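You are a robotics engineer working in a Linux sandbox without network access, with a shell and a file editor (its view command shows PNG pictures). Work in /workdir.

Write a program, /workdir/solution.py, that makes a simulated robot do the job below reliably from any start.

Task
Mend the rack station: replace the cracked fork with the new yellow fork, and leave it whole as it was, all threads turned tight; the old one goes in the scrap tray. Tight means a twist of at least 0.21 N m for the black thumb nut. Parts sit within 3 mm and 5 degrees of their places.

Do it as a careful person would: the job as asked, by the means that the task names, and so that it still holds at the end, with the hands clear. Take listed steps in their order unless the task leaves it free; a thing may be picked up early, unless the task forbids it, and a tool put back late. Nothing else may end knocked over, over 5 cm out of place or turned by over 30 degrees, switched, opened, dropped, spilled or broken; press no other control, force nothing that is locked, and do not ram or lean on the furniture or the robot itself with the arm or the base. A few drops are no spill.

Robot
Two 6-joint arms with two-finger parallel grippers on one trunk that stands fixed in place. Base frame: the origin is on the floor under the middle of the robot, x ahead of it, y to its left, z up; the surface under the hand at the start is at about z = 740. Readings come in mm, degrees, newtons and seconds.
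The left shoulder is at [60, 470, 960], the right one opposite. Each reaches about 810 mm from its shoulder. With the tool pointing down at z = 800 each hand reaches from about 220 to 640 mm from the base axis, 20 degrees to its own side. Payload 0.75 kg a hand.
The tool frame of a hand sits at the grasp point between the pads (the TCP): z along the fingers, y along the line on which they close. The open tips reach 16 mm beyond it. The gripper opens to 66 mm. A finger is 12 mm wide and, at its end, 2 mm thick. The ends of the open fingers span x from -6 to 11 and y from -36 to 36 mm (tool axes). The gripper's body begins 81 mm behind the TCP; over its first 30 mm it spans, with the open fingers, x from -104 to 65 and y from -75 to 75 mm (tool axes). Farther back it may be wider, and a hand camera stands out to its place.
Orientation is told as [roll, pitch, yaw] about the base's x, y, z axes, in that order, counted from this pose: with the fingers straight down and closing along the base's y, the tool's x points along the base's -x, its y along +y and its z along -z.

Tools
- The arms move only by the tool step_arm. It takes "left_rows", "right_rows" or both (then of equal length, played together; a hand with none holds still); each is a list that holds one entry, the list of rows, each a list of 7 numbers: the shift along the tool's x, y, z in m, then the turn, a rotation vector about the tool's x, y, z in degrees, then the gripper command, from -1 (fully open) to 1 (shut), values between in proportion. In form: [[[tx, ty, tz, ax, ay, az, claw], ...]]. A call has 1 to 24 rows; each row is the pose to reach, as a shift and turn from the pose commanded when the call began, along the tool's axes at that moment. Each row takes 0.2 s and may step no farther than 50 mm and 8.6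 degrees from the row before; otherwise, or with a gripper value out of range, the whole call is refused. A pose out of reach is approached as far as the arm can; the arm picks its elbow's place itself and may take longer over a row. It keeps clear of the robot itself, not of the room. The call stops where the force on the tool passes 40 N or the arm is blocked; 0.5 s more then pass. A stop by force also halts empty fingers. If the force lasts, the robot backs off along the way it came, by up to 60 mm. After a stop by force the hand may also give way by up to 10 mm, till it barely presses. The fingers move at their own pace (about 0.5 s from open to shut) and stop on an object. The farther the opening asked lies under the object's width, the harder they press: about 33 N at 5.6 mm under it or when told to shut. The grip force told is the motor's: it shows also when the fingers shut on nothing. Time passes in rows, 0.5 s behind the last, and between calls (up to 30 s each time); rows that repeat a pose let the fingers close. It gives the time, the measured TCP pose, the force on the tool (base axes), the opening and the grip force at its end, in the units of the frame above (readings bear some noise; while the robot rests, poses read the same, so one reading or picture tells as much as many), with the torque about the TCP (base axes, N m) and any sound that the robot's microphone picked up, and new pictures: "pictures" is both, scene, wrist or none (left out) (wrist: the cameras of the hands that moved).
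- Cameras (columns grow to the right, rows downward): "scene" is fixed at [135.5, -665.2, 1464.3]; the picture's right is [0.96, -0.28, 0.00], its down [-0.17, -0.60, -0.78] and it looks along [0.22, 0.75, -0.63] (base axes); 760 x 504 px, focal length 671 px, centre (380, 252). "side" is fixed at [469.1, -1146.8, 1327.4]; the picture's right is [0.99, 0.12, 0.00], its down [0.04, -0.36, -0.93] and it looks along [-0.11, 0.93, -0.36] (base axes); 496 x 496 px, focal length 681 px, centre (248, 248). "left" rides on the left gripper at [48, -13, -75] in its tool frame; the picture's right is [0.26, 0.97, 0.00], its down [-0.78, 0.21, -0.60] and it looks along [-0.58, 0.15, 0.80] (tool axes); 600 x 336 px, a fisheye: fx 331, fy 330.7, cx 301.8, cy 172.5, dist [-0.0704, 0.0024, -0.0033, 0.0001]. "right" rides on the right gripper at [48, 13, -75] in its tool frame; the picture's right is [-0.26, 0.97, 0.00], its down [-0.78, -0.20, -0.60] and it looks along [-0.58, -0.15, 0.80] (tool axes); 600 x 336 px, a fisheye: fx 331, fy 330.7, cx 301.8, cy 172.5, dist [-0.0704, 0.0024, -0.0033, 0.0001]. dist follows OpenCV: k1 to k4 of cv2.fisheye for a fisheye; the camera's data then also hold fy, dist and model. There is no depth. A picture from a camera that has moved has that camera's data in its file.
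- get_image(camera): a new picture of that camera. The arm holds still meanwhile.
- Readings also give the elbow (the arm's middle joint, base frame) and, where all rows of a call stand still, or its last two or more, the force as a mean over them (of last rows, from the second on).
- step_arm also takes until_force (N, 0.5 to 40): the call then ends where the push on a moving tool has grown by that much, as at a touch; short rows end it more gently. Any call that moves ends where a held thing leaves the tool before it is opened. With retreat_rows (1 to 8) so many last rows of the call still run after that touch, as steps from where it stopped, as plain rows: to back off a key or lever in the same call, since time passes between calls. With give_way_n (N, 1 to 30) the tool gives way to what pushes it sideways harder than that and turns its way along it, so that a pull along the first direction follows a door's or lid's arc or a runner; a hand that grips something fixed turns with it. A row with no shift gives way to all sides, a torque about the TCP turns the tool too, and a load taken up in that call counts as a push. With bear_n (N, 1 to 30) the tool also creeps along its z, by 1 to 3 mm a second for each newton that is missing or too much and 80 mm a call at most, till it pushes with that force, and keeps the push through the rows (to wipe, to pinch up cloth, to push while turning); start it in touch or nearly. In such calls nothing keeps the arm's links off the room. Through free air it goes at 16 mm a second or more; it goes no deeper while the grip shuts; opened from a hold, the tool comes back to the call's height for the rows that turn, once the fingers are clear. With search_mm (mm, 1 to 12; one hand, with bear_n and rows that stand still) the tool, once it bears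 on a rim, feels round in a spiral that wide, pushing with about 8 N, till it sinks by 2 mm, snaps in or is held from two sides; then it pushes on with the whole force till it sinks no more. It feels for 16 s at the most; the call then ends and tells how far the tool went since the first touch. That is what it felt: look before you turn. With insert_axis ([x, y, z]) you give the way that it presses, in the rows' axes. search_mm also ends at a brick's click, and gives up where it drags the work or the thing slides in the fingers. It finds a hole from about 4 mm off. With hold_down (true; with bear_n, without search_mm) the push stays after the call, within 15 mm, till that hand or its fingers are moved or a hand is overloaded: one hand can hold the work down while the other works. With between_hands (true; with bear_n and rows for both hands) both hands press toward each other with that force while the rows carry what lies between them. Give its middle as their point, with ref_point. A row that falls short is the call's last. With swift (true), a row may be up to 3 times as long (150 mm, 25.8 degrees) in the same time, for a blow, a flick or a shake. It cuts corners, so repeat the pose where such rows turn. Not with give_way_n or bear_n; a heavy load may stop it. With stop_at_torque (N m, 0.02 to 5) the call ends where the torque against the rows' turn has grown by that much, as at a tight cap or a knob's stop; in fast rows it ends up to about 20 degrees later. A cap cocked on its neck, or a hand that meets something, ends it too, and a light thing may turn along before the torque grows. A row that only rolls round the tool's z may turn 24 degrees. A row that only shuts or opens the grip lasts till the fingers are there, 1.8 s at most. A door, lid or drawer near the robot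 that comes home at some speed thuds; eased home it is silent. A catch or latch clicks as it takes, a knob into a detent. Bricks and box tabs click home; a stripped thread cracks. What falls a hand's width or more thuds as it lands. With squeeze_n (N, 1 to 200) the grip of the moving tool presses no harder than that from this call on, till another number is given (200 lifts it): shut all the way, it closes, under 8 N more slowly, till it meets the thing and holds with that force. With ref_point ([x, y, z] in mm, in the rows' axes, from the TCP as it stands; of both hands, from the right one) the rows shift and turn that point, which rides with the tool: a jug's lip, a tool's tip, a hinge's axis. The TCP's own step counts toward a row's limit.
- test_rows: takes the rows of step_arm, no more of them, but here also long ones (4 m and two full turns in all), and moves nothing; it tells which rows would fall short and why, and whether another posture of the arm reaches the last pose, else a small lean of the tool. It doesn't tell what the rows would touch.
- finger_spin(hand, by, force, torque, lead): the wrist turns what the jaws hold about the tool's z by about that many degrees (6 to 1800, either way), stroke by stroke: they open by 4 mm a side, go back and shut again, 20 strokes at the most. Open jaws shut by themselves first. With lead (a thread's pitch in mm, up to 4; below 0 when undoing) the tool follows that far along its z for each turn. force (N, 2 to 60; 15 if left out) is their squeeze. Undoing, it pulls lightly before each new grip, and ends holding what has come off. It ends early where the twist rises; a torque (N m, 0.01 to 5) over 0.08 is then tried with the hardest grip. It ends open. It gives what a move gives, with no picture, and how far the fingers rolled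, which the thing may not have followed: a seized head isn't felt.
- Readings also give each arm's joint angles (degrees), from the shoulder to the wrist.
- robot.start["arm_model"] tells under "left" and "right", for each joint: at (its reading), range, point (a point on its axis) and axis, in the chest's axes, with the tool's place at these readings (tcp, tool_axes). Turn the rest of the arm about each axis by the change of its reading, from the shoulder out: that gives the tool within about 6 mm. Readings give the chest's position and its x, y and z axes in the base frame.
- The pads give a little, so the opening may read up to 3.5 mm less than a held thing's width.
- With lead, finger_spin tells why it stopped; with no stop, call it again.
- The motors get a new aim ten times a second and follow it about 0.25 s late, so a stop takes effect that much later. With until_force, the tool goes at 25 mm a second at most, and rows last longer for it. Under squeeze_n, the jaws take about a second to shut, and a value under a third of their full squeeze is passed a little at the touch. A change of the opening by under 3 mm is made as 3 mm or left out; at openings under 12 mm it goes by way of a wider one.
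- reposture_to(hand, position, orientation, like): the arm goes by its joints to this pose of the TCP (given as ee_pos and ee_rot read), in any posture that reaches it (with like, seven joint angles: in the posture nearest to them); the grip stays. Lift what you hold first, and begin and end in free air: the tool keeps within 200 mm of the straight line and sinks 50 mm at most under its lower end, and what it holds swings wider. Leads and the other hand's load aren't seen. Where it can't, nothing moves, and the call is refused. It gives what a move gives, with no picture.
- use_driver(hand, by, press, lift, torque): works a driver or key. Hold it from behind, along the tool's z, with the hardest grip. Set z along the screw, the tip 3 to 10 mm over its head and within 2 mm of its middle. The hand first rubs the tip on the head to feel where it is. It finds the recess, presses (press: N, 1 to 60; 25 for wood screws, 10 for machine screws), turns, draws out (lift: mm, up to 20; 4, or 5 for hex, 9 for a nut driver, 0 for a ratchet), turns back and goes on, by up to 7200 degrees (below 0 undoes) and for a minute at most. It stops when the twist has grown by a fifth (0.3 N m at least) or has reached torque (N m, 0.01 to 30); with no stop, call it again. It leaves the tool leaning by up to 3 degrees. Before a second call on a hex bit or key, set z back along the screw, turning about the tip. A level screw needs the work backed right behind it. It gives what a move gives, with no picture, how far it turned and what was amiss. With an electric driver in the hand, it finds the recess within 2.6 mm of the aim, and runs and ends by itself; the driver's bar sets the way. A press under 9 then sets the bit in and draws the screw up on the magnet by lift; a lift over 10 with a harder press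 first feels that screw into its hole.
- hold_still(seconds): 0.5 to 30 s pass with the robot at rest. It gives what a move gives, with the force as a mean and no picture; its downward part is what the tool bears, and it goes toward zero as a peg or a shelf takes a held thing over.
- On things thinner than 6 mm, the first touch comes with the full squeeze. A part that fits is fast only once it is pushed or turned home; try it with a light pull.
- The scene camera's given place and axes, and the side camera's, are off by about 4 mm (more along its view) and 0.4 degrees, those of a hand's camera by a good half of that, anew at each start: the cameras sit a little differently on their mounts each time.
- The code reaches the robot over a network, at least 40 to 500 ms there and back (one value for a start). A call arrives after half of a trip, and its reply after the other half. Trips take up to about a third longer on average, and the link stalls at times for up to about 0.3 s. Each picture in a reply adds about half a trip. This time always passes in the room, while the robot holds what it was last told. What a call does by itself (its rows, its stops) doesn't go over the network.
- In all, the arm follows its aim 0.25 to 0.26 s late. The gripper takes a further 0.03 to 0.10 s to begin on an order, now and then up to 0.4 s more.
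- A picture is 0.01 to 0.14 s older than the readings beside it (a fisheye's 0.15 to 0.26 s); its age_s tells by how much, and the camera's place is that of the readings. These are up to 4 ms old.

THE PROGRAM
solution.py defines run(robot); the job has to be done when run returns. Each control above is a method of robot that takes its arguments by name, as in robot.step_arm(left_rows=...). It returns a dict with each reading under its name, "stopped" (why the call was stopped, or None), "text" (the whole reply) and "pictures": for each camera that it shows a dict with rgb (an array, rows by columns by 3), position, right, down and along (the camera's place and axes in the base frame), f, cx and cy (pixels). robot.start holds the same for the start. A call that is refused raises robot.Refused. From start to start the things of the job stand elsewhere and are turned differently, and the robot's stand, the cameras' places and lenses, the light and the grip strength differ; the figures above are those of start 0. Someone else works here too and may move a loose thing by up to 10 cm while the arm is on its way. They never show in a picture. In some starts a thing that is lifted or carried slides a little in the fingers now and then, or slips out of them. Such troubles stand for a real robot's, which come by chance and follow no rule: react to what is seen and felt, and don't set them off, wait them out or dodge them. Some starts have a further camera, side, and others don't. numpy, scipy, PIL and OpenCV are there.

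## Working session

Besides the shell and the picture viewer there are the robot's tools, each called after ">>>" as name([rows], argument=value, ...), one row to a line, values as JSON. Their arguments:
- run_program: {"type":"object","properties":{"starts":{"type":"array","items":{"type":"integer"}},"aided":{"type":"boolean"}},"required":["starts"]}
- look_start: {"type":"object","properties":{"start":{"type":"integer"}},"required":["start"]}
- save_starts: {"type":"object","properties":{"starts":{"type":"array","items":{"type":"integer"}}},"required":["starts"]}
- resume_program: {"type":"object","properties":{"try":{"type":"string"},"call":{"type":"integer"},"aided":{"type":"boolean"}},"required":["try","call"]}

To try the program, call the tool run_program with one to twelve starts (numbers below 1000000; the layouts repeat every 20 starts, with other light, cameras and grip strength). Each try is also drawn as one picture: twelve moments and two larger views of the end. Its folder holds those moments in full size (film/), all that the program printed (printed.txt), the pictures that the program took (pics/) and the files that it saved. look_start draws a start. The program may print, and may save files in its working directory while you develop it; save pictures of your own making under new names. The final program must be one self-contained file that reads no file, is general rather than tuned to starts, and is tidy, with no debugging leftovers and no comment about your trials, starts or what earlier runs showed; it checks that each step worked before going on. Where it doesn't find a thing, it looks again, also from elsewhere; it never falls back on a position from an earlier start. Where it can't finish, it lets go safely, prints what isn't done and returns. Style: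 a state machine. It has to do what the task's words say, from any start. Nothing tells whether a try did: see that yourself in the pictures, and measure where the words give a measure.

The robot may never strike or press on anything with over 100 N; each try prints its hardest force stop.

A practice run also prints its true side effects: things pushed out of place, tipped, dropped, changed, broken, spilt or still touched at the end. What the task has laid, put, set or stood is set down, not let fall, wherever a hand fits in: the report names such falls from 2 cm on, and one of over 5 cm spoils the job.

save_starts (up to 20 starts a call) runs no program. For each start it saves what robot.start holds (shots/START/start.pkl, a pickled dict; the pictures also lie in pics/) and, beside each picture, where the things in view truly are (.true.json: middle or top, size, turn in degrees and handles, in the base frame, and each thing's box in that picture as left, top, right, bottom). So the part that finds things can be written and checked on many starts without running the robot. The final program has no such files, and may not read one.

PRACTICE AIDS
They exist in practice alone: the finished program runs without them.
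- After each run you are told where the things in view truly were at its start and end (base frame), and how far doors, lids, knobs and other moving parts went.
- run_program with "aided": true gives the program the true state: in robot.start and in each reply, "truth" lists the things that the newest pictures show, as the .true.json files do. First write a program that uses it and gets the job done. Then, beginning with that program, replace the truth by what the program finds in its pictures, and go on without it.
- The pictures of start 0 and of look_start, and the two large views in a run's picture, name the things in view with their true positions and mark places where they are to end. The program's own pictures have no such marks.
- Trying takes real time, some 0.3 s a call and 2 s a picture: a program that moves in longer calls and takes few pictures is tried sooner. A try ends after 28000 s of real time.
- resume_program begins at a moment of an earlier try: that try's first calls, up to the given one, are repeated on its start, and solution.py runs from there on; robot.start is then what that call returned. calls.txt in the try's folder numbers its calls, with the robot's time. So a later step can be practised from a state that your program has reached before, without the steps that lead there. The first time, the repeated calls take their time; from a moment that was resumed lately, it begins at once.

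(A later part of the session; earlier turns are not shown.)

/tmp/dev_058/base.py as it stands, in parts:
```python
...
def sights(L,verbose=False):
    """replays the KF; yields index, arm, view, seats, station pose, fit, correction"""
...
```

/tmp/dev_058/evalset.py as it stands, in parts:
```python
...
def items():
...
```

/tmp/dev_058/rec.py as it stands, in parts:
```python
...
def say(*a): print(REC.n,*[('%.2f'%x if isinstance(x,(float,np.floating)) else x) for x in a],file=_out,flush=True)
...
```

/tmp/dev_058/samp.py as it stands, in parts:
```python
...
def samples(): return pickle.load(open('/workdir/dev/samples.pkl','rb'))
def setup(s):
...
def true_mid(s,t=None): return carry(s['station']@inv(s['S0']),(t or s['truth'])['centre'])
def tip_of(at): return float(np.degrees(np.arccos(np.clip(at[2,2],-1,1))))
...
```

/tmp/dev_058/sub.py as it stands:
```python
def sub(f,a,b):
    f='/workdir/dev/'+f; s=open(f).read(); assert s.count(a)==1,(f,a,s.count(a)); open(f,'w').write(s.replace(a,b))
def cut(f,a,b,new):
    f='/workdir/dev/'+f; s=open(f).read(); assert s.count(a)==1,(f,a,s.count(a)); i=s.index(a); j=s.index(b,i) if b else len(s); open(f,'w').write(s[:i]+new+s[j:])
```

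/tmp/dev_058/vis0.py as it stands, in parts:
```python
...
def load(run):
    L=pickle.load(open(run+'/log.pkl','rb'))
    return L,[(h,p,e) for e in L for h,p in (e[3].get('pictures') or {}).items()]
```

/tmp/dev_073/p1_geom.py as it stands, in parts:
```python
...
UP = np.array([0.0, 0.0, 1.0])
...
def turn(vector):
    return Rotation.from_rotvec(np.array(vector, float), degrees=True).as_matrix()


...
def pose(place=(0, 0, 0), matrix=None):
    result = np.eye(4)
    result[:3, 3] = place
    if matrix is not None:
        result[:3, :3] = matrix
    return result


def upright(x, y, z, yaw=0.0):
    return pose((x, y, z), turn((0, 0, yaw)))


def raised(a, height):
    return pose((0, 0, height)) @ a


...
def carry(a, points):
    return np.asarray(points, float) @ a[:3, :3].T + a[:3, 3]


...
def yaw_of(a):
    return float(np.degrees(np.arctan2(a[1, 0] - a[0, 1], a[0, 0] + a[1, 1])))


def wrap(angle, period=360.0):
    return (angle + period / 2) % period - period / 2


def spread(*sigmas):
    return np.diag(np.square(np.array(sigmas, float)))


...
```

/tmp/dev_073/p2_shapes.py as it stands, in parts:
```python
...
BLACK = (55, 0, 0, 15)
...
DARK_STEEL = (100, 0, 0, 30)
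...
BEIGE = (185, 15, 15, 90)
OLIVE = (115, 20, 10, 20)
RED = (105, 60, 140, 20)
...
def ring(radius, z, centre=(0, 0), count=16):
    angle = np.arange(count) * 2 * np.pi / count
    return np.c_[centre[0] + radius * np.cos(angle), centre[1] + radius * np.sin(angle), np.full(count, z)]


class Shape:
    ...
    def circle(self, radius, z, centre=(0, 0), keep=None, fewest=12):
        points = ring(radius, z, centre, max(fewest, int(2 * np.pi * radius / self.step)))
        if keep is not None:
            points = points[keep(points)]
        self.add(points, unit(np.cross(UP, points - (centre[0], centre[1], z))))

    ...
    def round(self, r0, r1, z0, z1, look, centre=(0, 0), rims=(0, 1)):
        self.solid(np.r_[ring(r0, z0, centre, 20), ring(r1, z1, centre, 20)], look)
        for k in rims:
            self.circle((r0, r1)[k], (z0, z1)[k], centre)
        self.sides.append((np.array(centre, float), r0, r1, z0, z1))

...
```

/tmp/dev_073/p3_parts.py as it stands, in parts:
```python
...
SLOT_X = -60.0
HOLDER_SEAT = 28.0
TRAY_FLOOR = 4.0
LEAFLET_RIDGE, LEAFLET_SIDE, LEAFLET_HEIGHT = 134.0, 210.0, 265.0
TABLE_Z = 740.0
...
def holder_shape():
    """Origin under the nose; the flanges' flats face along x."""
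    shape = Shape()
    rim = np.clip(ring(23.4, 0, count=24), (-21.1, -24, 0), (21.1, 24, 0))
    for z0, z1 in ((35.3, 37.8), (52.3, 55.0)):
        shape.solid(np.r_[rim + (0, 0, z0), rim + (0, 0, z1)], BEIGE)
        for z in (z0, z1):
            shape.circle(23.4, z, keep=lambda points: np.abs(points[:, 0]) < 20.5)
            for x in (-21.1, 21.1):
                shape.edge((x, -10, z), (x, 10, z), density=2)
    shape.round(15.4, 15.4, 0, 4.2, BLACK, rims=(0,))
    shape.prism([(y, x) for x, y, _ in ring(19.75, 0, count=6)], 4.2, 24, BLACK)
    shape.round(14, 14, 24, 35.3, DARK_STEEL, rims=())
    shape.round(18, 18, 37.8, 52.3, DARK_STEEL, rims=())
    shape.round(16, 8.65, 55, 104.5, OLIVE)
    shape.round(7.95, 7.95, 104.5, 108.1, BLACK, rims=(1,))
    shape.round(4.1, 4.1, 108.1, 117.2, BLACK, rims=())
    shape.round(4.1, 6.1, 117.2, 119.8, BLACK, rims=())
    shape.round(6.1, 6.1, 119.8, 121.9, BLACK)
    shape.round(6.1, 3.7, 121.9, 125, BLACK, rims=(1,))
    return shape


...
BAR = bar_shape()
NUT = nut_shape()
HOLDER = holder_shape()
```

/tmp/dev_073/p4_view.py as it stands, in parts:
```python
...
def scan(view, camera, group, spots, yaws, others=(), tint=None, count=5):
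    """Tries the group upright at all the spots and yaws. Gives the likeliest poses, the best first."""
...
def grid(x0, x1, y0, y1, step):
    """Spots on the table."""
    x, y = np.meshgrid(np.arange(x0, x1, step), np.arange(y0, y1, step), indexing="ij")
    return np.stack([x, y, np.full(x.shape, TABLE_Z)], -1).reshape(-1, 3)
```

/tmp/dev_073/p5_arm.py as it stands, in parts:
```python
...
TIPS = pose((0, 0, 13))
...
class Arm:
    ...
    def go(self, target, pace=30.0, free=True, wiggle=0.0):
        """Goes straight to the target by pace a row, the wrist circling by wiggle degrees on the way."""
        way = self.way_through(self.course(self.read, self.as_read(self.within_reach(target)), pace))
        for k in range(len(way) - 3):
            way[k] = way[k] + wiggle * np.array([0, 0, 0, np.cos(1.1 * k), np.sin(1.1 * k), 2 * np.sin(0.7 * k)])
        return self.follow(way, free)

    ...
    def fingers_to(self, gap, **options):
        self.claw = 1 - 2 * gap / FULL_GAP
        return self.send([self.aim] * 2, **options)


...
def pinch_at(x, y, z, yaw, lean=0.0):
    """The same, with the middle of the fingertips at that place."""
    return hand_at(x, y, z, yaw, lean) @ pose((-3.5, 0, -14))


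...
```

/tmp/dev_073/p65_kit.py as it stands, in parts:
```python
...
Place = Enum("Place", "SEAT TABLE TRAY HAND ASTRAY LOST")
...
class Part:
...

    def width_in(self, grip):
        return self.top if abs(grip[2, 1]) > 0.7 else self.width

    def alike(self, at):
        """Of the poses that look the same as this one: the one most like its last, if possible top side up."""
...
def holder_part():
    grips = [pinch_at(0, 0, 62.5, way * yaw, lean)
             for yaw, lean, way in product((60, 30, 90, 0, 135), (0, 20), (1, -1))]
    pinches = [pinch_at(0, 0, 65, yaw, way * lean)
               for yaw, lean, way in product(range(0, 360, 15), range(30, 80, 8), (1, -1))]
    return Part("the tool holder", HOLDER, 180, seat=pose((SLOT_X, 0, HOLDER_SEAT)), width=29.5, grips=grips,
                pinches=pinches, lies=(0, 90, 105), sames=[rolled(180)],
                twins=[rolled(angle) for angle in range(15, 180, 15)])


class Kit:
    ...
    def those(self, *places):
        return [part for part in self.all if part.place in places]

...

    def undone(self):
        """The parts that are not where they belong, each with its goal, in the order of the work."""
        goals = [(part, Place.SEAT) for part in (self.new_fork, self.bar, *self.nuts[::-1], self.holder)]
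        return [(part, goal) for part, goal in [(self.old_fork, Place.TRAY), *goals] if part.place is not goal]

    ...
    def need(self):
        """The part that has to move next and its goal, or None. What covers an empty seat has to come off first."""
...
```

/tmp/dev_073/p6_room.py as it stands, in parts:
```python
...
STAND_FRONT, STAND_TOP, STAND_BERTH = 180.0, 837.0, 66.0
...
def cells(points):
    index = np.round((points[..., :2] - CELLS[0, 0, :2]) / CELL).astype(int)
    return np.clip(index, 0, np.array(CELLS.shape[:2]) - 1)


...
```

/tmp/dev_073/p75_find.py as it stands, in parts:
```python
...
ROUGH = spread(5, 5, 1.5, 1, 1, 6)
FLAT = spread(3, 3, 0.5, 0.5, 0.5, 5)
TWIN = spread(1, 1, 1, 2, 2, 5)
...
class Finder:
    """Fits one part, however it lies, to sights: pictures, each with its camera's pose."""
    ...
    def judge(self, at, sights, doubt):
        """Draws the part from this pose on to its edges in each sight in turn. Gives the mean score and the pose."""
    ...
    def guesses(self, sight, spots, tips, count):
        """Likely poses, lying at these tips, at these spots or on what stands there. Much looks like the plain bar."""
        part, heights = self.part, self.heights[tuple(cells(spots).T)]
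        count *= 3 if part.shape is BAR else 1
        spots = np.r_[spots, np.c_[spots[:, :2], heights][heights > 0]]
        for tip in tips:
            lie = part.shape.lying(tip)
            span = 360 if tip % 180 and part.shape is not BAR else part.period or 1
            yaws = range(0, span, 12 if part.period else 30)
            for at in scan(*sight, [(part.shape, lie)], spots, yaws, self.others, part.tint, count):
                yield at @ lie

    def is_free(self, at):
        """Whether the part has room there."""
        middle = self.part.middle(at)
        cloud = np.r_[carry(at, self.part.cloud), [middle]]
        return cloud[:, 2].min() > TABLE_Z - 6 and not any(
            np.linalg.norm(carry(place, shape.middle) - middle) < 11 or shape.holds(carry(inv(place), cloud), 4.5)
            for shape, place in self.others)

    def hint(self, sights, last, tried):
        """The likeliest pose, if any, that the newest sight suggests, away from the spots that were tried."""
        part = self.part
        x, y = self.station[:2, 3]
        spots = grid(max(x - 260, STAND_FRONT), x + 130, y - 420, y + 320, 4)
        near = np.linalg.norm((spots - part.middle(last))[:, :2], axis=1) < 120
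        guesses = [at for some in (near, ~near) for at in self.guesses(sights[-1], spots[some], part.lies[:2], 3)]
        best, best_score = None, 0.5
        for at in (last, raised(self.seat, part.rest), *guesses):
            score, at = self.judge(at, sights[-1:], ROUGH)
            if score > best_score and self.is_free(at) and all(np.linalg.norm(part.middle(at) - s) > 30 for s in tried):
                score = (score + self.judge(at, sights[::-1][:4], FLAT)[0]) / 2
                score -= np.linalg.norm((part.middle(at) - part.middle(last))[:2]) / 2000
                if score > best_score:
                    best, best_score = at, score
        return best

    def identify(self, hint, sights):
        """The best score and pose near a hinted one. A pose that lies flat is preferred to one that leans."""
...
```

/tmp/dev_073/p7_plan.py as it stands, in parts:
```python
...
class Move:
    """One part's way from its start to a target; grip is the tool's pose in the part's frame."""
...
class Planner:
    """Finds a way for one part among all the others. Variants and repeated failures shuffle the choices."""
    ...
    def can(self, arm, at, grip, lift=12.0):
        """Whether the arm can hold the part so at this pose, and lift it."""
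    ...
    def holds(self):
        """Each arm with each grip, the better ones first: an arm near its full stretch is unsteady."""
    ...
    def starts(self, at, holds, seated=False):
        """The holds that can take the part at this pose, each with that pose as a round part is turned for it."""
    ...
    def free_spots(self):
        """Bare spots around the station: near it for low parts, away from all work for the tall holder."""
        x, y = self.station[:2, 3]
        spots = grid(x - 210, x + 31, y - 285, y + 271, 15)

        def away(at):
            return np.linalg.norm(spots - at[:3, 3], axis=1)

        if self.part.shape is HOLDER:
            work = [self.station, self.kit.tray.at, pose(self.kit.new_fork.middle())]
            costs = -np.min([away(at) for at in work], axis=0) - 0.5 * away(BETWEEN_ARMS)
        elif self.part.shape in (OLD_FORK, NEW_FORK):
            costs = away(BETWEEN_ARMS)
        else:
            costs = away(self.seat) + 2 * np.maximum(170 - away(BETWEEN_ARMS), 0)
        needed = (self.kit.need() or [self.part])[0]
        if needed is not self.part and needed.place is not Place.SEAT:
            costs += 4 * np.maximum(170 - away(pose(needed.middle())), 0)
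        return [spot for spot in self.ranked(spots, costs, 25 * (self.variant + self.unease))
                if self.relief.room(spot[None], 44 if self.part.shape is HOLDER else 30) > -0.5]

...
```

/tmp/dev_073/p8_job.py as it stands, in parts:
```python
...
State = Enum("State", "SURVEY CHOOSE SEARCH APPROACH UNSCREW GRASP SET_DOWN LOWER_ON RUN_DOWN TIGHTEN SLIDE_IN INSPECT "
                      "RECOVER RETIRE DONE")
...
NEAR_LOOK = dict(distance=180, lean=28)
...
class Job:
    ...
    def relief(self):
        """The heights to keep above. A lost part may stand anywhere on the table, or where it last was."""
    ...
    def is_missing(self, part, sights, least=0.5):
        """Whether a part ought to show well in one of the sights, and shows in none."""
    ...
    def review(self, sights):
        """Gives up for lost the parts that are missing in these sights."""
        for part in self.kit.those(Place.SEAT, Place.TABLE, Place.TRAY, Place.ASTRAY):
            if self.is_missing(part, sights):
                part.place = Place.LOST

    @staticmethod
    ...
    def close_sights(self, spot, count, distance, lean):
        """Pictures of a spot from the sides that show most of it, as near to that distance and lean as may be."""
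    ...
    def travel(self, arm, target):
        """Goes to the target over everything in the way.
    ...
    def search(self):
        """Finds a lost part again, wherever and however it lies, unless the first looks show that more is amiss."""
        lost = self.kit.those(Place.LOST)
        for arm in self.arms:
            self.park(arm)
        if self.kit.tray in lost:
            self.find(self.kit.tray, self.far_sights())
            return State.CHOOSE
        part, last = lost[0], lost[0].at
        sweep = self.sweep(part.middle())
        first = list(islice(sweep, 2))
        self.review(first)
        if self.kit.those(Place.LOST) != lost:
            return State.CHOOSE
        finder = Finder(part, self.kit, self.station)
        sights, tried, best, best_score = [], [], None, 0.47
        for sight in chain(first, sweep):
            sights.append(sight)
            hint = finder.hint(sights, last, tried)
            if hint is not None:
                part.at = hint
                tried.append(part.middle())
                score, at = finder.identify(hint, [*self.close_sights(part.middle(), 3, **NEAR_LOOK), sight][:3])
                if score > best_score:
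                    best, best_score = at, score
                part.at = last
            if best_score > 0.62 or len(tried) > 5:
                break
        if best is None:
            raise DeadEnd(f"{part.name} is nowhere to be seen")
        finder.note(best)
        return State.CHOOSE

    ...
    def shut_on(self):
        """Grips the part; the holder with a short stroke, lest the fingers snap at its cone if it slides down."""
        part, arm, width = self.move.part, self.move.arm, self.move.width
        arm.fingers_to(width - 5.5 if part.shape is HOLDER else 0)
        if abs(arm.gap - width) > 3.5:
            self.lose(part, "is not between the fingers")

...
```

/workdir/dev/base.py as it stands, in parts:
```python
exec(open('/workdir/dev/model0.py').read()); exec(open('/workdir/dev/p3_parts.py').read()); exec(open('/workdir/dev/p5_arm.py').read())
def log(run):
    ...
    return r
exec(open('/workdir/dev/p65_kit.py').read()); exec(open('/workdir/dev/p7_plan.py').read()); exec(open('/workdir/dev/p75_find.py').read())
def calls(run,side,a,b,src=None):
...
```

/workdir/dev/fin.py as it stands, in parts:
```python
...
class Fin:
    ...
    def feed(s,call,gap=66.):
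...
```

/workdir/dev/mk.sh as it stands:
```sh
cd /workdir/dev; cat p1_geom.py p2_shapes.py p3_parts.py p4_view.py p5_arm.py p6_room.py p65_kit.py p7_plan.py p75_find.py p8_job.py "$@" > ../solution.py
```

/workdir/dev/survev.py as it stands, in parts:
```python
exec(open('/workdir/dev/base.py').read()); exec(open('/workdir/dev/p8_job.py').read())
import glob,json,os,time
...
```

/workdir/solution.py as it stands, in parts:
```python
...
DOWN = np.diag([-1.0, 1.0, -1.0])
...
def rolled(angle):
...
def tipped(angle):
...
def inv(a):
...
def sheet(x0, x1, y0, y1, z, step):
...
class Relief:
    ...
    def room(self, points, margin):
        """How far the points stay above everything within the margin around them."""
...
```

View /workdir/v/m.png

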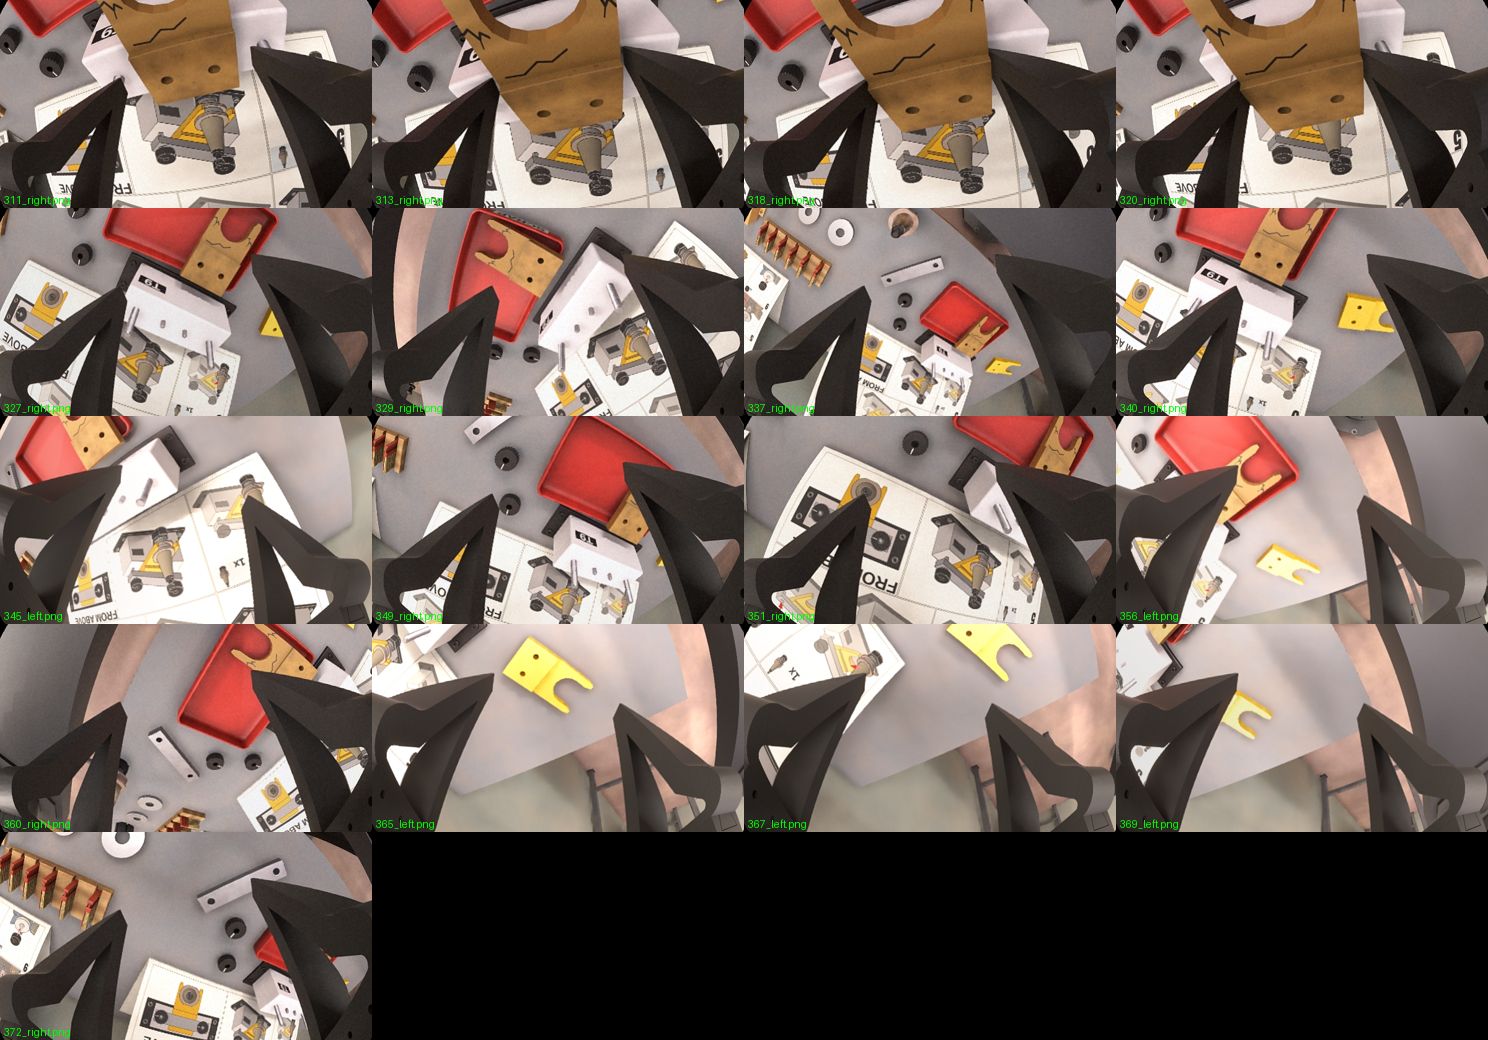

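```bash
cd /workdir && head -30 dev/p1_geom.py | tail -22; grep -n "^def " dev/p1_geom.py; python - <<'E'
exec(open('/workdir/dev/sub.py').read())
sub('p3_parts.py',"rim = np.clip(ring(23.4, 0, count=24), (-21.1, -24, 0), (21.1, 24, 0))\n    for z0, z1 in ((35.3, 37.8), (52.3, 55.0)):","rim = np.clip(ring(23.2, 0, count=24), (-21.1, -24, 0), (21.1, 24, 0))\n    for z0, z1 in ((37.2, 40.0), (51.8, 55.0)):")
sub('p3_parts.py',"shape.circle(23.4, z,","shape.circle(23.2, z,")
sub('p3_parts.py',"4.2, 24, BLACK)\n    shape.round(14, 14, 24, 35.3, DARK_STEEL, rims=())\n    shape.round(18, 18, 37.8, 52.3, DARK_STEEL, rims=())\n    shape.round(16, 8.65, 55, 104.5, OLIVE)\n    shape.round(7.95, 7.95, 104.5, 108.1","4.2, 20.4, BLACK)\n    shape.round(15.5, 15.5, 20.4, 37.2, DARK_STEEL, rims=())\n    shape.round(18, 18, 40, 51.8, DARK_STEEL, rims=())\n    shape.round(16, 8.7, 55, 103.7, OLIVE)\n    shape.round(7.95, 7.95, 103.7, 108.1")
sub('p2_shapes.py',"OLIVE = (115, 20, 10, 20)","OLIVE = (130, 20, 10, 20)")
E
cat dev/sev2.py | cut -c1-330; sed -n '/^def nudge/,/^def spread/p' dev/p1_geom.py
```

```text
from dataclasses import dataclass
from enum import Enum
from itertools import chain, islice, product

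import cv2
import numpy as np
from scipy.ndimage import maximum_filter1d
from scipy.spatial import ConvexHull
from scipy.spatial.transform import Rotation

# --------------------------------------------------------------------------
# Poses (4 x 4, millimetres and degrees)
# --------------------------------------------------------------------------

DOWN = np.diag([-1.0, 1.0, -1.0])
UP = np.array([0.0, 0.0, 1.0])


def unit(v):
    return v / (np.linalg.norm(v, axis=-1, keepdims=True) + 1e-12)


27:def unit(v):
31:def turn(vector):
35:def turn_of(matrix):
39:def pose(place=(0, 0, 0), matrix=None):
47:def upright(x, y, z, yaw=0.0):
51:def raised(a, height):
55:def rolled(angle):
59:def tipped(angle):
63:def inv(a):
67:def carry(a, points):
71:def nudge(a, step):
76:def between(a, b):
81:def yaw_of(a):
85:def wrap(angle, period=360.0):
89:def spread(*sigmas):
93:def turned_doubt(doubt, frame):
import sys; exec(open('/workdir/dev/samp.py').read())
from multiprocessing import Pool
S=samples()
def one(i):
    s=S[i]; J,p,V=setup(s); F=Finder(p,J.kit,J.station); t0=time.time(); m=true_mid(s); out=[]
    for kind in ('wide','scene','park'):
        for sight in V.get(kind,[]):
            H=[(sc,np.linalg.norm(carry(at,p.shape.middle)[:2]-m[:2])) for sc,at in F.hints(sight)]
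            out.append('%s %.2f/%.2f'%(kind[0],max([sc for sc,e in H if e<25],default=0),max([sc for sc,e in H if e>=45],default=0)))
    return '%2d %-7s %3d | %s | %.0fs'%(i,p.name.split()[-1],s['truth']['tilt'],'  '.join(out),time.time()-t0)
cv2.setNumThreads(1); idx=[int(a) for a in sys.argv[1:]] or range(len(S))
for l in Pool(2).imap(one,idx): print(l,flush=True)
def nudge(a, step):
    """The pose shifted by step[:3] and turned about its own origin by step[3:]."""
    return pose(a[:3, 3] + step[:3], turn(step[3:]) @ a[:3, :3])


def between(a, b):
    """The step that nudges pose a into pose b."""
    return np.r_[b[:3, 3] - a[:3, 3], turn_of(b[:3, :3] @ a[:3, :3].T)]


def yaw_of(a):
    return float(np.degrees(np.arctan2(a[1, 0] - a[0, 1], a[0, 0] + a[1, 1])))


def wrap(angle, period=360.0):
    return (angle + period / 2) % period - period / 2


def spread(*sigmas):
```

```bash
cd /workdir && python - <<'E'
exec(open('/workdir/dev/sub.py').read())
sub('p1_geom.py',"from scipy.spatial import ConvexHull","from scipy.optimize import linprog\nfrom scipy.spatial import ConvexHull")
sub('p75_find.py','''            for at in scan(*sight, [(part.shape, lie)], spots, yaws, self.others, part.tint, count):
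                yield at @ lie
''','''            for at in scan(*sight, [(part.shape, lie)], spots, yaws, self.others, part.tint, count):
                yield at @ lie
                yield from self.propped(at @ lie)

    def propped(self, at):
        """The pose in which the part would lean on what lies under it there, if it would."""
        middle, cloud = self.part.middle(at), carry(at, self.part.cloud)
        lacks = np.maximum(self.heights[tuple(cells(cloud).T)], TABLE_Z) - cloud[:, 2]
        levers = np.c_[np.ones(len(cloud)), (cloud - middle)[:, :2]]
        rise, x, y = linprog([1, 0, 0], -levers, -lacks, bounds=[(None, None), (-0.6, 0.6), (-0.6, 0.6)]).x
        if np.hypot(x, y) > 0.04:
            yield pose(middle + rise * UP, turn(np.degrees(np.arctan([y, -x, 0])))) @ pose(-middle) @ at
''')
E
head -20 dev/model0.py | cut -c1-200; cat > /tmp/a.py <<'E'
exec(open('/workdir/dev/fin.py').read())
F=Fin('073_start127'); J=F.J; k=J.kit
k.new_fork.place,k.new_fork.at=Place.TABLE,F.T['F']
for p,a in ((k.bar,upright(336,-268,740,60)),(k.holder,upright(257,-344,740,0)),(k.nuts[0],upright(394,-239,740)),(k.nuts[1],upright(455,-209,740))): p.place,p.at=Place.TABLE,a
p=k.old_fork; p.at=raised(J.station@p.seat,20)@pose((-20,0,0))
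for c in (286,288,294,297,305,307): F.feed(c)
S={c:F.feed(c) for c in (286,288,294,297,315)}
fi=Finder(p,k,J.station); m=np.array([359,-52,762.])
for c,s in S.items():
    t0=time.time(); spots=grid(250,470,-170,60,4); out=[]
    for at in fi.guesses(s,spots,p.lies[:2],3):
        if np.linalg.norm(p.middle(at)-m)>30: continue
        sc,a2=fi.judge(at,[s],ROUGH); sc2,a3=fi.judge(at,[s],spread(5,5,5,5,5,6))
        out.append('%s t%d y%d: %.2f %.2f %s t%d free %d'%((p.middle(at)-m).astype(int),tip_of(at),yaw_of(at),sc,sc2,(p.middle(a3)-m).astype(int),tip_of(a3),fi.is_free(a3)))
    print(c,'%.0fs'%(time.time()-t0),*out,sep='\n   ')
E
python /tmp/a.py
```

```text
import sys; sys.path.insert(0,'/workdir/dev')
exec(open('/workdir/dev/p1_geom.py').read()); exec(open('/workdir/dev/p2_shapes.py').read()); exec(open('/workdir/dev/p4_view.py').read())
import pickle
from scipy.optimize import least_squares
from mont import mont
np.set_printoptions(precision=2,suppress=True,linewidth=200)
def load(run):
    L=pickle.load(open(run+'/log.pkl','rb'))
    return L,[(h,p,e) for e in L for h,p in (e[3].get('pictures') or {}).items()]
def draw(view,items,scale=2,gamma=.8):
    im=cv2.resize((255*(view.rgb/255)**gamma).astype(np.uint8),None,fx=scale,fy=scale,interpolation=cv2.INTER_CUBIC)
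    for pts,col in items:
        for u in pts: cv2.circle(im,tuple(np.round(((u+.5)*scale-.5)*16).astype(int).tolist()),12,col,-1,cv2.LINE_AA,4)
    return im
def toolpose(r,h): return pose(r[h+'_ee_pos'],Rotation.from_euler('xyz',r[h+'_ee_rot'],degrees=True).as_matrix()@DOWN)
from scipy.spatial import cKDTree
def jac(view,at,points,normals):
    Q=carry(at,points); u=view.project(Q); arm=Q-at[:3,3]
    g=np.stack([np.sum((view.project(Q+.05*e)-u)*normals,1)/.05 for e in np.eye(3)],1)
    return np.c_[g,np.radians(1)*np.cross(arm,g)]
286
   5s
   [  3   6 -14] t0 y0: 0.35 0.76 [0 0 2] t10 free 1
   [ -9   2 -10] t0 y0: 0.37 0.76 [-1  0  3] t10 free 1
   [-9  1  8] t23 y0: 0.50 0.66 [-1  0  3] t16 free 1
   [-25   2 -10] t0 y0: 0.26 0.32 [-26   0  -4] t2 free 1
   [-25   2   2] t13 y0: 0.26 0.29 [-21   0   0] t9 free 1
288
   6s
   [ -9  -2 -10] t0 y0: 0.39 0.62 [0 0 1] t10 free 1
   [-9 -2  0] t11 y0: 0.63 0.64 [0 0 3] t11 free 1
   [-13  -2 -14] t0 y180: 0.24 0.24 [ -7  -5 -11] t7 free 1
   [-13  -2   0] t11 y180: 0.26 0.26 [-6  5 -2] t11 free 1
   [ 11  -2 -10] t0 y0: 0.39 0.62 [0 0 0] t10 free 1
   [11 -2  1] t14 y0: 0.63 0.64 [0 0 3] t12 free 1
294
   5s
   [ -1   6 -10] t0 y0: 0.45 0.65 [ 2  5 -3] t10 free 1
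   [  7  14 -14] t0 y12: 0.41 0.52 [  9  13 -11] t7 free 1
   [ -5  10 -14] t0 y-167: 0.29 0.30 [ -5  11 -13] t0 free 1
   [-4  9  7] t19 y-167: 0.22 0.22 [-2  4  3] t18 free 1
297
   4s
   [  3   2 -10] t0 y0: 0.33 0.72 [-1  0  2] t10 free 1
   [3 2 0] t12 y0: 0.72 0.72 [-1  0  3] t11 free 1
   [  3   2 -10] t0 y180: 0.26 0.27 [ 5  0 -4] t3 free 1
   [3 2 0] t12 y180: 0.31 0.32 [4 0 4] t15 free 1
315
   5s
   [  7   2 -10] t0 y0: 0.43 0.66 [0 1 0] t9 free 1
   [6 2 1] t13 y0: 0.66 0.68 [-1  0  1] t11 free 1
   [ -1 -14 -10] t0 y-24: 0.44 0.67 [-1  0  1] t9 free 1
   [ -1 -14   0] t11 y-24: 0.67 0.67 [-1  0  3] t12 free 1
   [ -9   2 -10] t0 y180: 0.26 0.27 [-3  1 -7] t1 free 1
   [-9  2  4] t21 y180: 0.20 0.24 [-3  1  6] t17 free 1
```

```bash
cd /workdir && cat > dev/sev4.py <<'E'
# python dev/sev4.py [patch.py ...] : hint on the wide sights, identify on the near ones, for all samples
import sys; exec(open('/workdir/dev/samp.py').read())
from multiprocessing import Pool
for a in sys.argv[1:]:
    if a.endswith('.py'): exec(open(a).read())
S=samples()
def one(i):
    s=S[i]; J,p,V=setup(s); F=Finder(p,J.kit,J.station); t0=time.time(); m=true_mid(s); sights=[]; out=[]; good=None
    last=p.at if p.at is not None else pose(m)
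    for sight in V.get('wide',[])[:2]:
        sights.append(sight); h=F.hint(sights,last,[])
        e=None if h is None else np.linalg.norm((p.middle(h)-m)[:2]); out.append('-' if e is None else '%d'%e)
        if e is not None and e<30: good=h; break
    r=''
    if V.get('near') and 'noid' not in sys.argv:
        sc,at=F.identify(good if good is not None else pose(m+5-p.shape.middle),V['near'][:3]); dt=abs(wrap(tip_of(at)-s['truth']['tilt'],180 if p.shape is BAR else 360)); err=np.linalg.norm(p.middle(at)-m)
        r='%.2f tip %3d err %4.1f %s'%(sc,tip_of(at),err,'' if dt<12 and err<6 else 'BAD')
    return '%2d %-6s %3d z%3d | %-8s %s| %s %.0fs'%(i,p.name.split()[-1],s['truth']['tilt'],m[2]-740,' '.join(out),'' if good is not None else 'MISS',r,time.time()-t0)
cv2.setNumThreads(1); idx=[int(a) for a in sys.argv[1:] if a.isdigit()] or range(len(S))
for l in Pool(2).imap(one,idx): print(l,flush=True)
E
cat > /tmp/old.py <<'E'
Finder.propped=lambda s,at:()
E
ls -la dev/samples.pkl; time timeout 570 python dev/sev4.py /tmp/old.py noid > /tmp/s_old.txt; wc -l /tmp/s_old.txt; grep MISS /tmp/s_old.txt
```

```text
-rw-r--r-- 1 agent agent 180016802 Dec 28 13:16 dev/samples.pkl
38 /tmp/s_old.txt
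 0 holder  90 z 21 | -        MISS|  13s
 5 bar     90 z 12 | -        MISS|  6s
 8 bar      0 z 90 |          MISS|  0s
 9 fork   150 z 32 | -        MISS|  10s
11 holder  90 z 21 | -        MISS|  14s
17 bar     90 z 12 |          MISS|  0s
20 holder  80 z 32 | -        MISS|  19s
21 holder 107 z 20 | -        MISS|  15s
24 bar    180 z  6 |          MISS|  0s
29 fork   136 z 38 | -        MISS|  9s
30 holder 104 z 21 | 312      MISS|  20s
32 nut     24 z116 |          MISS|  0s
36 bar     15 z 22 | -        MISS|  6s
37 fork    90 z 50 | 200      MISS|  10s
real	2m14.533s
user	4m19.189s
sys	0m3.169s
```

```bash
cd /workdir && cat > dev/sev5.py <<'E'
# candidates of the hint stage: best true / best false score, by the doubt used and the tips scanned
import sys; exec(open('/workdir/dev/samp.py').read())
from multiprocessing import Pool
S=samples()
def one(i):
    s=S[i]; J,p,V=setup(s); F=Finder(p,J.kit,J.station); t0=time.time(); m=true_mid(s); R=[]
    if not V.get('wide'): return i,None
    sight=V['wide'][0]; x,y=J.station[:2,3]; spots=grid(max(x-260,STAND_FRONT),x+130,y-420,y+320,4); last=p.at if p.at is not None else pose(m)
    near=np.linalg.norm((spots-p.middle(last))[:,:2],axis=1)<120
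    for k,tip in enumerate(p.lies):
        for some in (near,~near):
            for at in F.guesses(sight,spots[some],[tip],3):
                row=[k,abs(tip_of(at)-abs(tip))>.5]
                for d in (ROUGH,spread(5,5,4,5,5,6)):
                    sc,a=F.judge(at,[sight],d); row+=[sc*F.is_free(a),np.linalg.norm((p.middle(a)-m)[:2])]
                R.append(row)
    return i,(p.name.split()[-1],s['truth']['tilt'],np.array(R,float).reshape(-1,6),np.linalg.norm((p.middle(last)-m)[:2]))
cv2.setNumThreads(1)
pickle.dump(dict(Pool(2).map(one,range(len(S)),1)),open('/tmp/sev5.pkl','wb'))
E
cat > /tmp/b.py <<'E'
import pickle,numpy as np
for i,e in pickle.load(open('/tmp/sev5.pkl','rb')).items():
    if not e: continue
    n,t,R,dl=e; o=[]
    for sel,c in (((R[:,0]<2)&(R[:,1]==0),2),(R[:,0]<2,2),(R[:,0]<2,4),(R[:,0]<9,4)):
        r=R[sel]; o.append('%.2f/%.2f'%(max(r[r[:,c+1]<30,c],default=0),max(r[r[:,c+1]>=40,c],default=0)))
    print('%2d %-6s %3d d%3d'%(i,n,t,dl),'  '.join(o))
E
time timeout 575 python dev/sev5.py; python /tmp/b.py
```

```text
 0 holder  90 d138 0.00/0.34  0.00/0.34  0.00/0.38  0.00/0.38
 1 nut    163 d 45 0.55/0.32  0.74/0.32  0.75/0.35  0.79/0.40
 2 holder   0 d 25 0.79/0.23  0.79/0.23  0.79/0.36  0.79/0.36
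 3 nut    166 d 72 0.79/0.58  0.79/0.58  0.79/0.67  0.82/0.67
 4 nut      0 d 23 0.83/0.32  0.83/0.32  0.84/0.35  0.84/0.40
 5 bar     90 d 98 0.21/0.37  0.21/0.38  0.23/0.45  0.23/0.45
 6 nut      0 d  8 0.82/0.35  0.82/0.43  0.83/0.49  0.83/0.63
 7 nut      0 d 27 0.70/0.53  0.70/0.53  0.76/0.53  0.77/0.59
 9 fork   150 d 98 0.43/0.29  0.43/0.29  0.45/0.48  0.78/0.54
10 fork     0 d  4 0.64/0.09  0.64/0.09  0.66/0.09  0.66/0.58
11 holder  90 d118 0.00/0.29  0.00/0.29  0.00/0.32  0.19/0.32
12 nut    180 d 65 0.78/0.62  0.78/0.62  0.80/0.60  0.83/0.60
13 nut      0 d 11 0.79/0.38  0.79/0.38  0.80/0.39  0.80/0.39
14 bar      0 d 47 0.54/0.24  0.54/0.33  0.54/0.32  0.54/0.32
15 nut      0 d  9 0.81/0.63  0.81/0.63  0.82/0.60  0.82/0.60
16 nut      0 d 32 0.73/0.68  0.73/0.68  0.75/0.73  0.75/0.73
18 holder   0 d 28 0.75/0.32  0.75/0.32  0.75/0.31  0.75/0.41
19 nut      0 d 80 0.78/0.54  0.78/0.54  0.82/0.56  0.82/0.59
20 holder  80 d 80 0.48/0.36  0.48/0.49  0.61/0.47  0.61/0.51
21 holder 107 d 86 0.00/0.28  0.00/0.28  0.00/0.30  0.19/0.41
22 nut      0 d  8 0.80/0.64  0.80/0.64  0.81/0.60  0.81/0.60
23 nut     41 d 40 0.72/0.62  0.72/0.62  0.73/0.71  0.73/0.71
25 holder   0 d 27 0.78/0.42  0.78/0.42  0.78/0.44  0.78/0.44
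26 nut      0 d 12 0.87/0.75  0.87/0.75  0.87/0.71  0.87/0.71
27 nut    160 d 25 0.68/0.40  0.72/0.40  0.73/0.41  0.80/0.41
28 bar      0 d129 0.86/0.35  0.86/0.35  0.90/0.26  0.90/0.26
29 fork   136 d 65 0.34/0.28  0.34/0.28  0.32/0.27  0.71/0.44
30 holder 104 d 98 0.00/0.68  0.00/0.68  0.00/0.68  0.69/0.68
31 nut      0 d 10 0.83/0.60  0.83/0.60  0.83/0.57  0.83/0.60
33 holder   0 d 40 0.77/0.37  0.77/0.37  0.77/0.41  0.77/0.41
34 nut      0 d 35 0.74/0.57  0.74/0.57  0.74/0.58  0.76/0.65
35 nut      0 d  5 0.75/0.63  0.75/0.63  0.75/0.64  0.77/0.67
36 bar     15 d 63 0.29/0.51  0.33/0.51  0.45/0.53  0.45/0.53
37 fork    90 d 29 0.00/0.60  0.00/0.60  0.19/0.60  0.27/0.60
real	6m7.191s
user	11m19.063s
sys	0m7.695s
```

```bash
cd /workdir && python - <<'E'
exec(open('/workdir/dev/sub.py').read())
sub('p75_find.py','''FLAT = spread(3, 3, 0.5''','''ASKEW = spread(5, 5, 4, 5, 5, 6)
FLAT = spread(3, 3, 0.5''')
sub('p75_find.py','''        guesses = [at for some in (near, ~near) for at in self.guesses(sights[-1], spots[some], part.lies[:2], 3)]
''','''        guesses = [at for some, tips in ((near, part.lies), (~near, part.lies[:2]))
                   for at in self.guesses(sights[-1], spots[some], tips, 3)]
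''')
sub('p75_find.py',"self.judge(at, sights[-1:], ROUGH)","self.judge(at, sights[-1:], ASKEW)")
sub('p8_job.py','''        """Gives up for lost the parts that are missing in these sights."""
        for part in self.kit.those(Place.SEAT, Place.TABLE, Place.TRAY, Place.ASTRAY):
            if self.is_missing(part, sights):
                part.place = Place.LOST
''','''        """Gives up for lost the parts that are missing in these sights, and in close ones of their own."""
        for part in self.kit.those(Place.SEAT, Place.TABLE, Place.TRAY, Place.ASTRAY):
            if not self.kit.is_clamped(part) and self.is_missing(part, sights):
                if self.is_missing(part, chain(sights, self.close_sights(part.middle(), 3, **NEAR_LOOK))):
                    part.place = Place.LOST
''')
sub('p65_kit.py','''    def undone(self):''','''    def is_clamped(self, part):
        """Whether the part lies on its seat under a nut that is run down."""
        return (part.place is Place.SEAT and part.shape not in (NUT, HOLDER)
                and any(nut.place is Place.SEAT and nut.run_down for nut in self.nuts))

    def undone(self):''')
sub('p8_job.py','''        part, last = lost[0], lost[0].at
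        sweep = self.sweep(part.middle())
''','''        part = min(lost, key=lambda part: part.failures)
        last, sweep = part.at, self.sweep(part.middle())
''')
sub('p8_job.py','''            if best_score > 0.62 or len(tried) > 5:
                break
        if best is None:
            raise DeadEnd''','''            if best_score > max(0.63 - 0.01 * len(sights), 0.52) or len(tried) > 5:
                break
        if best is None:
            part.failures += 2
            raise DeadEnd''')
sub('p65_kit.py','''    def width_in(self, grip):
        return''','''    def width_in(self, grip):
        if self.shape is HOLDER and (grip @ TIPS)[2, 3] < FLANGE_TOP:
            return FLANGE_WIDTH
        return''')
sub('p65_kit.py','''pinches = [pinch_at(0, 0, 65, yaw, way * lean)
''','''pinches = [pinch_at(0, 0, 52, yaw, way * lean) @ pose((0, 0, 7))
''')
sub('p3_parts.py',"HOLDER_SEAT = 28.0\n","HOLDER_SEAT = 28.0\nFLANGE_TOP, FLANGE_WIDTH = 55.0, 44.5\n")
sub('p3_parts.py',"(51.8, 55.0)):","(51.8, FLANGE_TOP)):")
sub('p3_parts.py',"shape.round(16, 8.7, 55, 103.7","shape.round(16, 8.7, FLANGE_TOP, 103.7")
sub('p8_job.py','''        """Grips the part; the holder with a short stroke, lest the fingers snap at its cone if it slides down."""
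        part, arm, width = self.move.part, self.move.arm, self.move.width
        arm.fingers_to(width - 5.5 if part.shape is HOLDER else 0)''','''        """Grips the part; the holder with a short stroke, lest the fingers snap at its cone if it slides down."""
        part, arm, width = self.move.part, self.move.arm, self.move.width
        arm.fingers_to(min(width - 5.5, FLANGE_WIDTH - 9) if part.shape is HOLDER else 0)''')
sub('p7_plan.py','''        needed = (self.kit.need()''','''        if self.part.place is Place.ASTRAY:
            costs += away(pose(self.part.middle()))
        needed = (self.kit.need()''')
E
grep -n "TIPS =" dev/p5_arm.py; grep -n "ROUGH" dev/p*.py
cat > dev/xr.py <<'E'
# experiment: lay the holder over on purpose, then let the job find and right it
def step(J,state):
    try: return getattr(J,state.name.lower())()
    except (Setback,J.robot.Refused,ValueError) as e: return State.RECOVER
def htruth(J):
    t=[t for t in REC.last.get('truth',[]) if 'holder' in t['name']]
    return (carry(inv(J.S0),t[0]['centre']).astype(int),t[0]['tilt']) if t else None
def EXP(J):
    h=J.kit.holder; rng=np.random.default_rng(SEED+int(abs(REC.start['left_ee_pos'][0]*10))); state=State.SURVEY if J.station is None else State.CHOOSE
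    while not(state is State.CHOOSE and h.place is Place.TABLE): state=step(J,state)
    for trial in range(TRIALS):
        h.pinches=PINCH[trial%len(PINCH)](); h.failures=0; J.setbacks=0
        P=Planner(h,J.kit,J.arms,J.station,J.ground); found=None
        for _ in range(400):
            spot=carry(J.station,(rng.uniform(-170,30),rng.uniform(-280,270),0)); yaw=rng.uniform(0,360); lie=upright(*spot,yaw)
            if P.relief.room(carry(lie,sheet(-30,150,-25,25,0,10)),18)<-.5: continue
            for arm,grip,at in P.starts(h.at,P.holds()):
                for tip,turn_ in product((26,),(0,180)):
                    g=yaw_of(grip@pose(matrix=DOWN)); T=lie@tipped(tip)@rolled(turn_-g); T=raised(T,8)
                    if P.can(arm,T,grip): found=arm,grip,at,T; break
                if found: break
            if found: break
        if not found: say('no way to lay it'); return
        arm,grip,at,T=found; J.move=Move(h,arm,grip,66,at,Place.TABLE,T)
        s=State.APPROACH
        while s in(State.APPROACH,State.GRASP): s=step(J,s)
        if s is State.SET_DOWN:
            for stop in (raised(T,30),): 
                keep=J.kit.holder; J.kit.holder=None; J.travel(arm,stop@inv(J.held)); J.kit.holder=keep
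            J.go(arm,raised(T,2)@inv(J.held),pace=5.); h.place,h.at=Place.LOST,T; arm.fingers_to(66); s=State.RECOVER
        say('#### TRIAL',trial,'pinch',trial%len(PINCH),htruth(J)); n=0
        while not(s is State.CHOOSE and h.place is Place.TABLE) and n<22 and s not in(State.RETIRE,State.DONE):
            was=s; s=step(J,s); n+=1
            if was in(State.GRASP,State.SET_DOWN): say('  after',was.name,htruth(J),'gap',J.move.arm.gap if J.move else '')
        say('#### RESULT',h.place.name,htruth(J),'states',n)
        if h.place is not Place.TABLE: return
def _p(z,d): return lambda:[pinch_at(0,0,z,yaw,way*lean)@pose((0,0,d)) for yaw,lean,way in product(range(0,360,15),range(30,80,8),(1,-1))]
SEED=1; TRIALS=4; PINCH=[_p(52,7),_p(46,12)]
E
sh dev/r.sh; cat dev/xr.py >> dev/opts.py; python -c "
import ast;ast.parse(open('/workdir/solution.py').read())"
```

```text
15:TIPS = pose((0, 0, 13))
dev/p75_find.py:5:ROUGH = spread(5, 5, 1.5, 1, 1, 6)
dev/p8_job.py:195:            fits = [refine(view, group, inv(camera) @ at, inv(camera) @ at, turned_doubt(ROUGH, inv(camera)),
```

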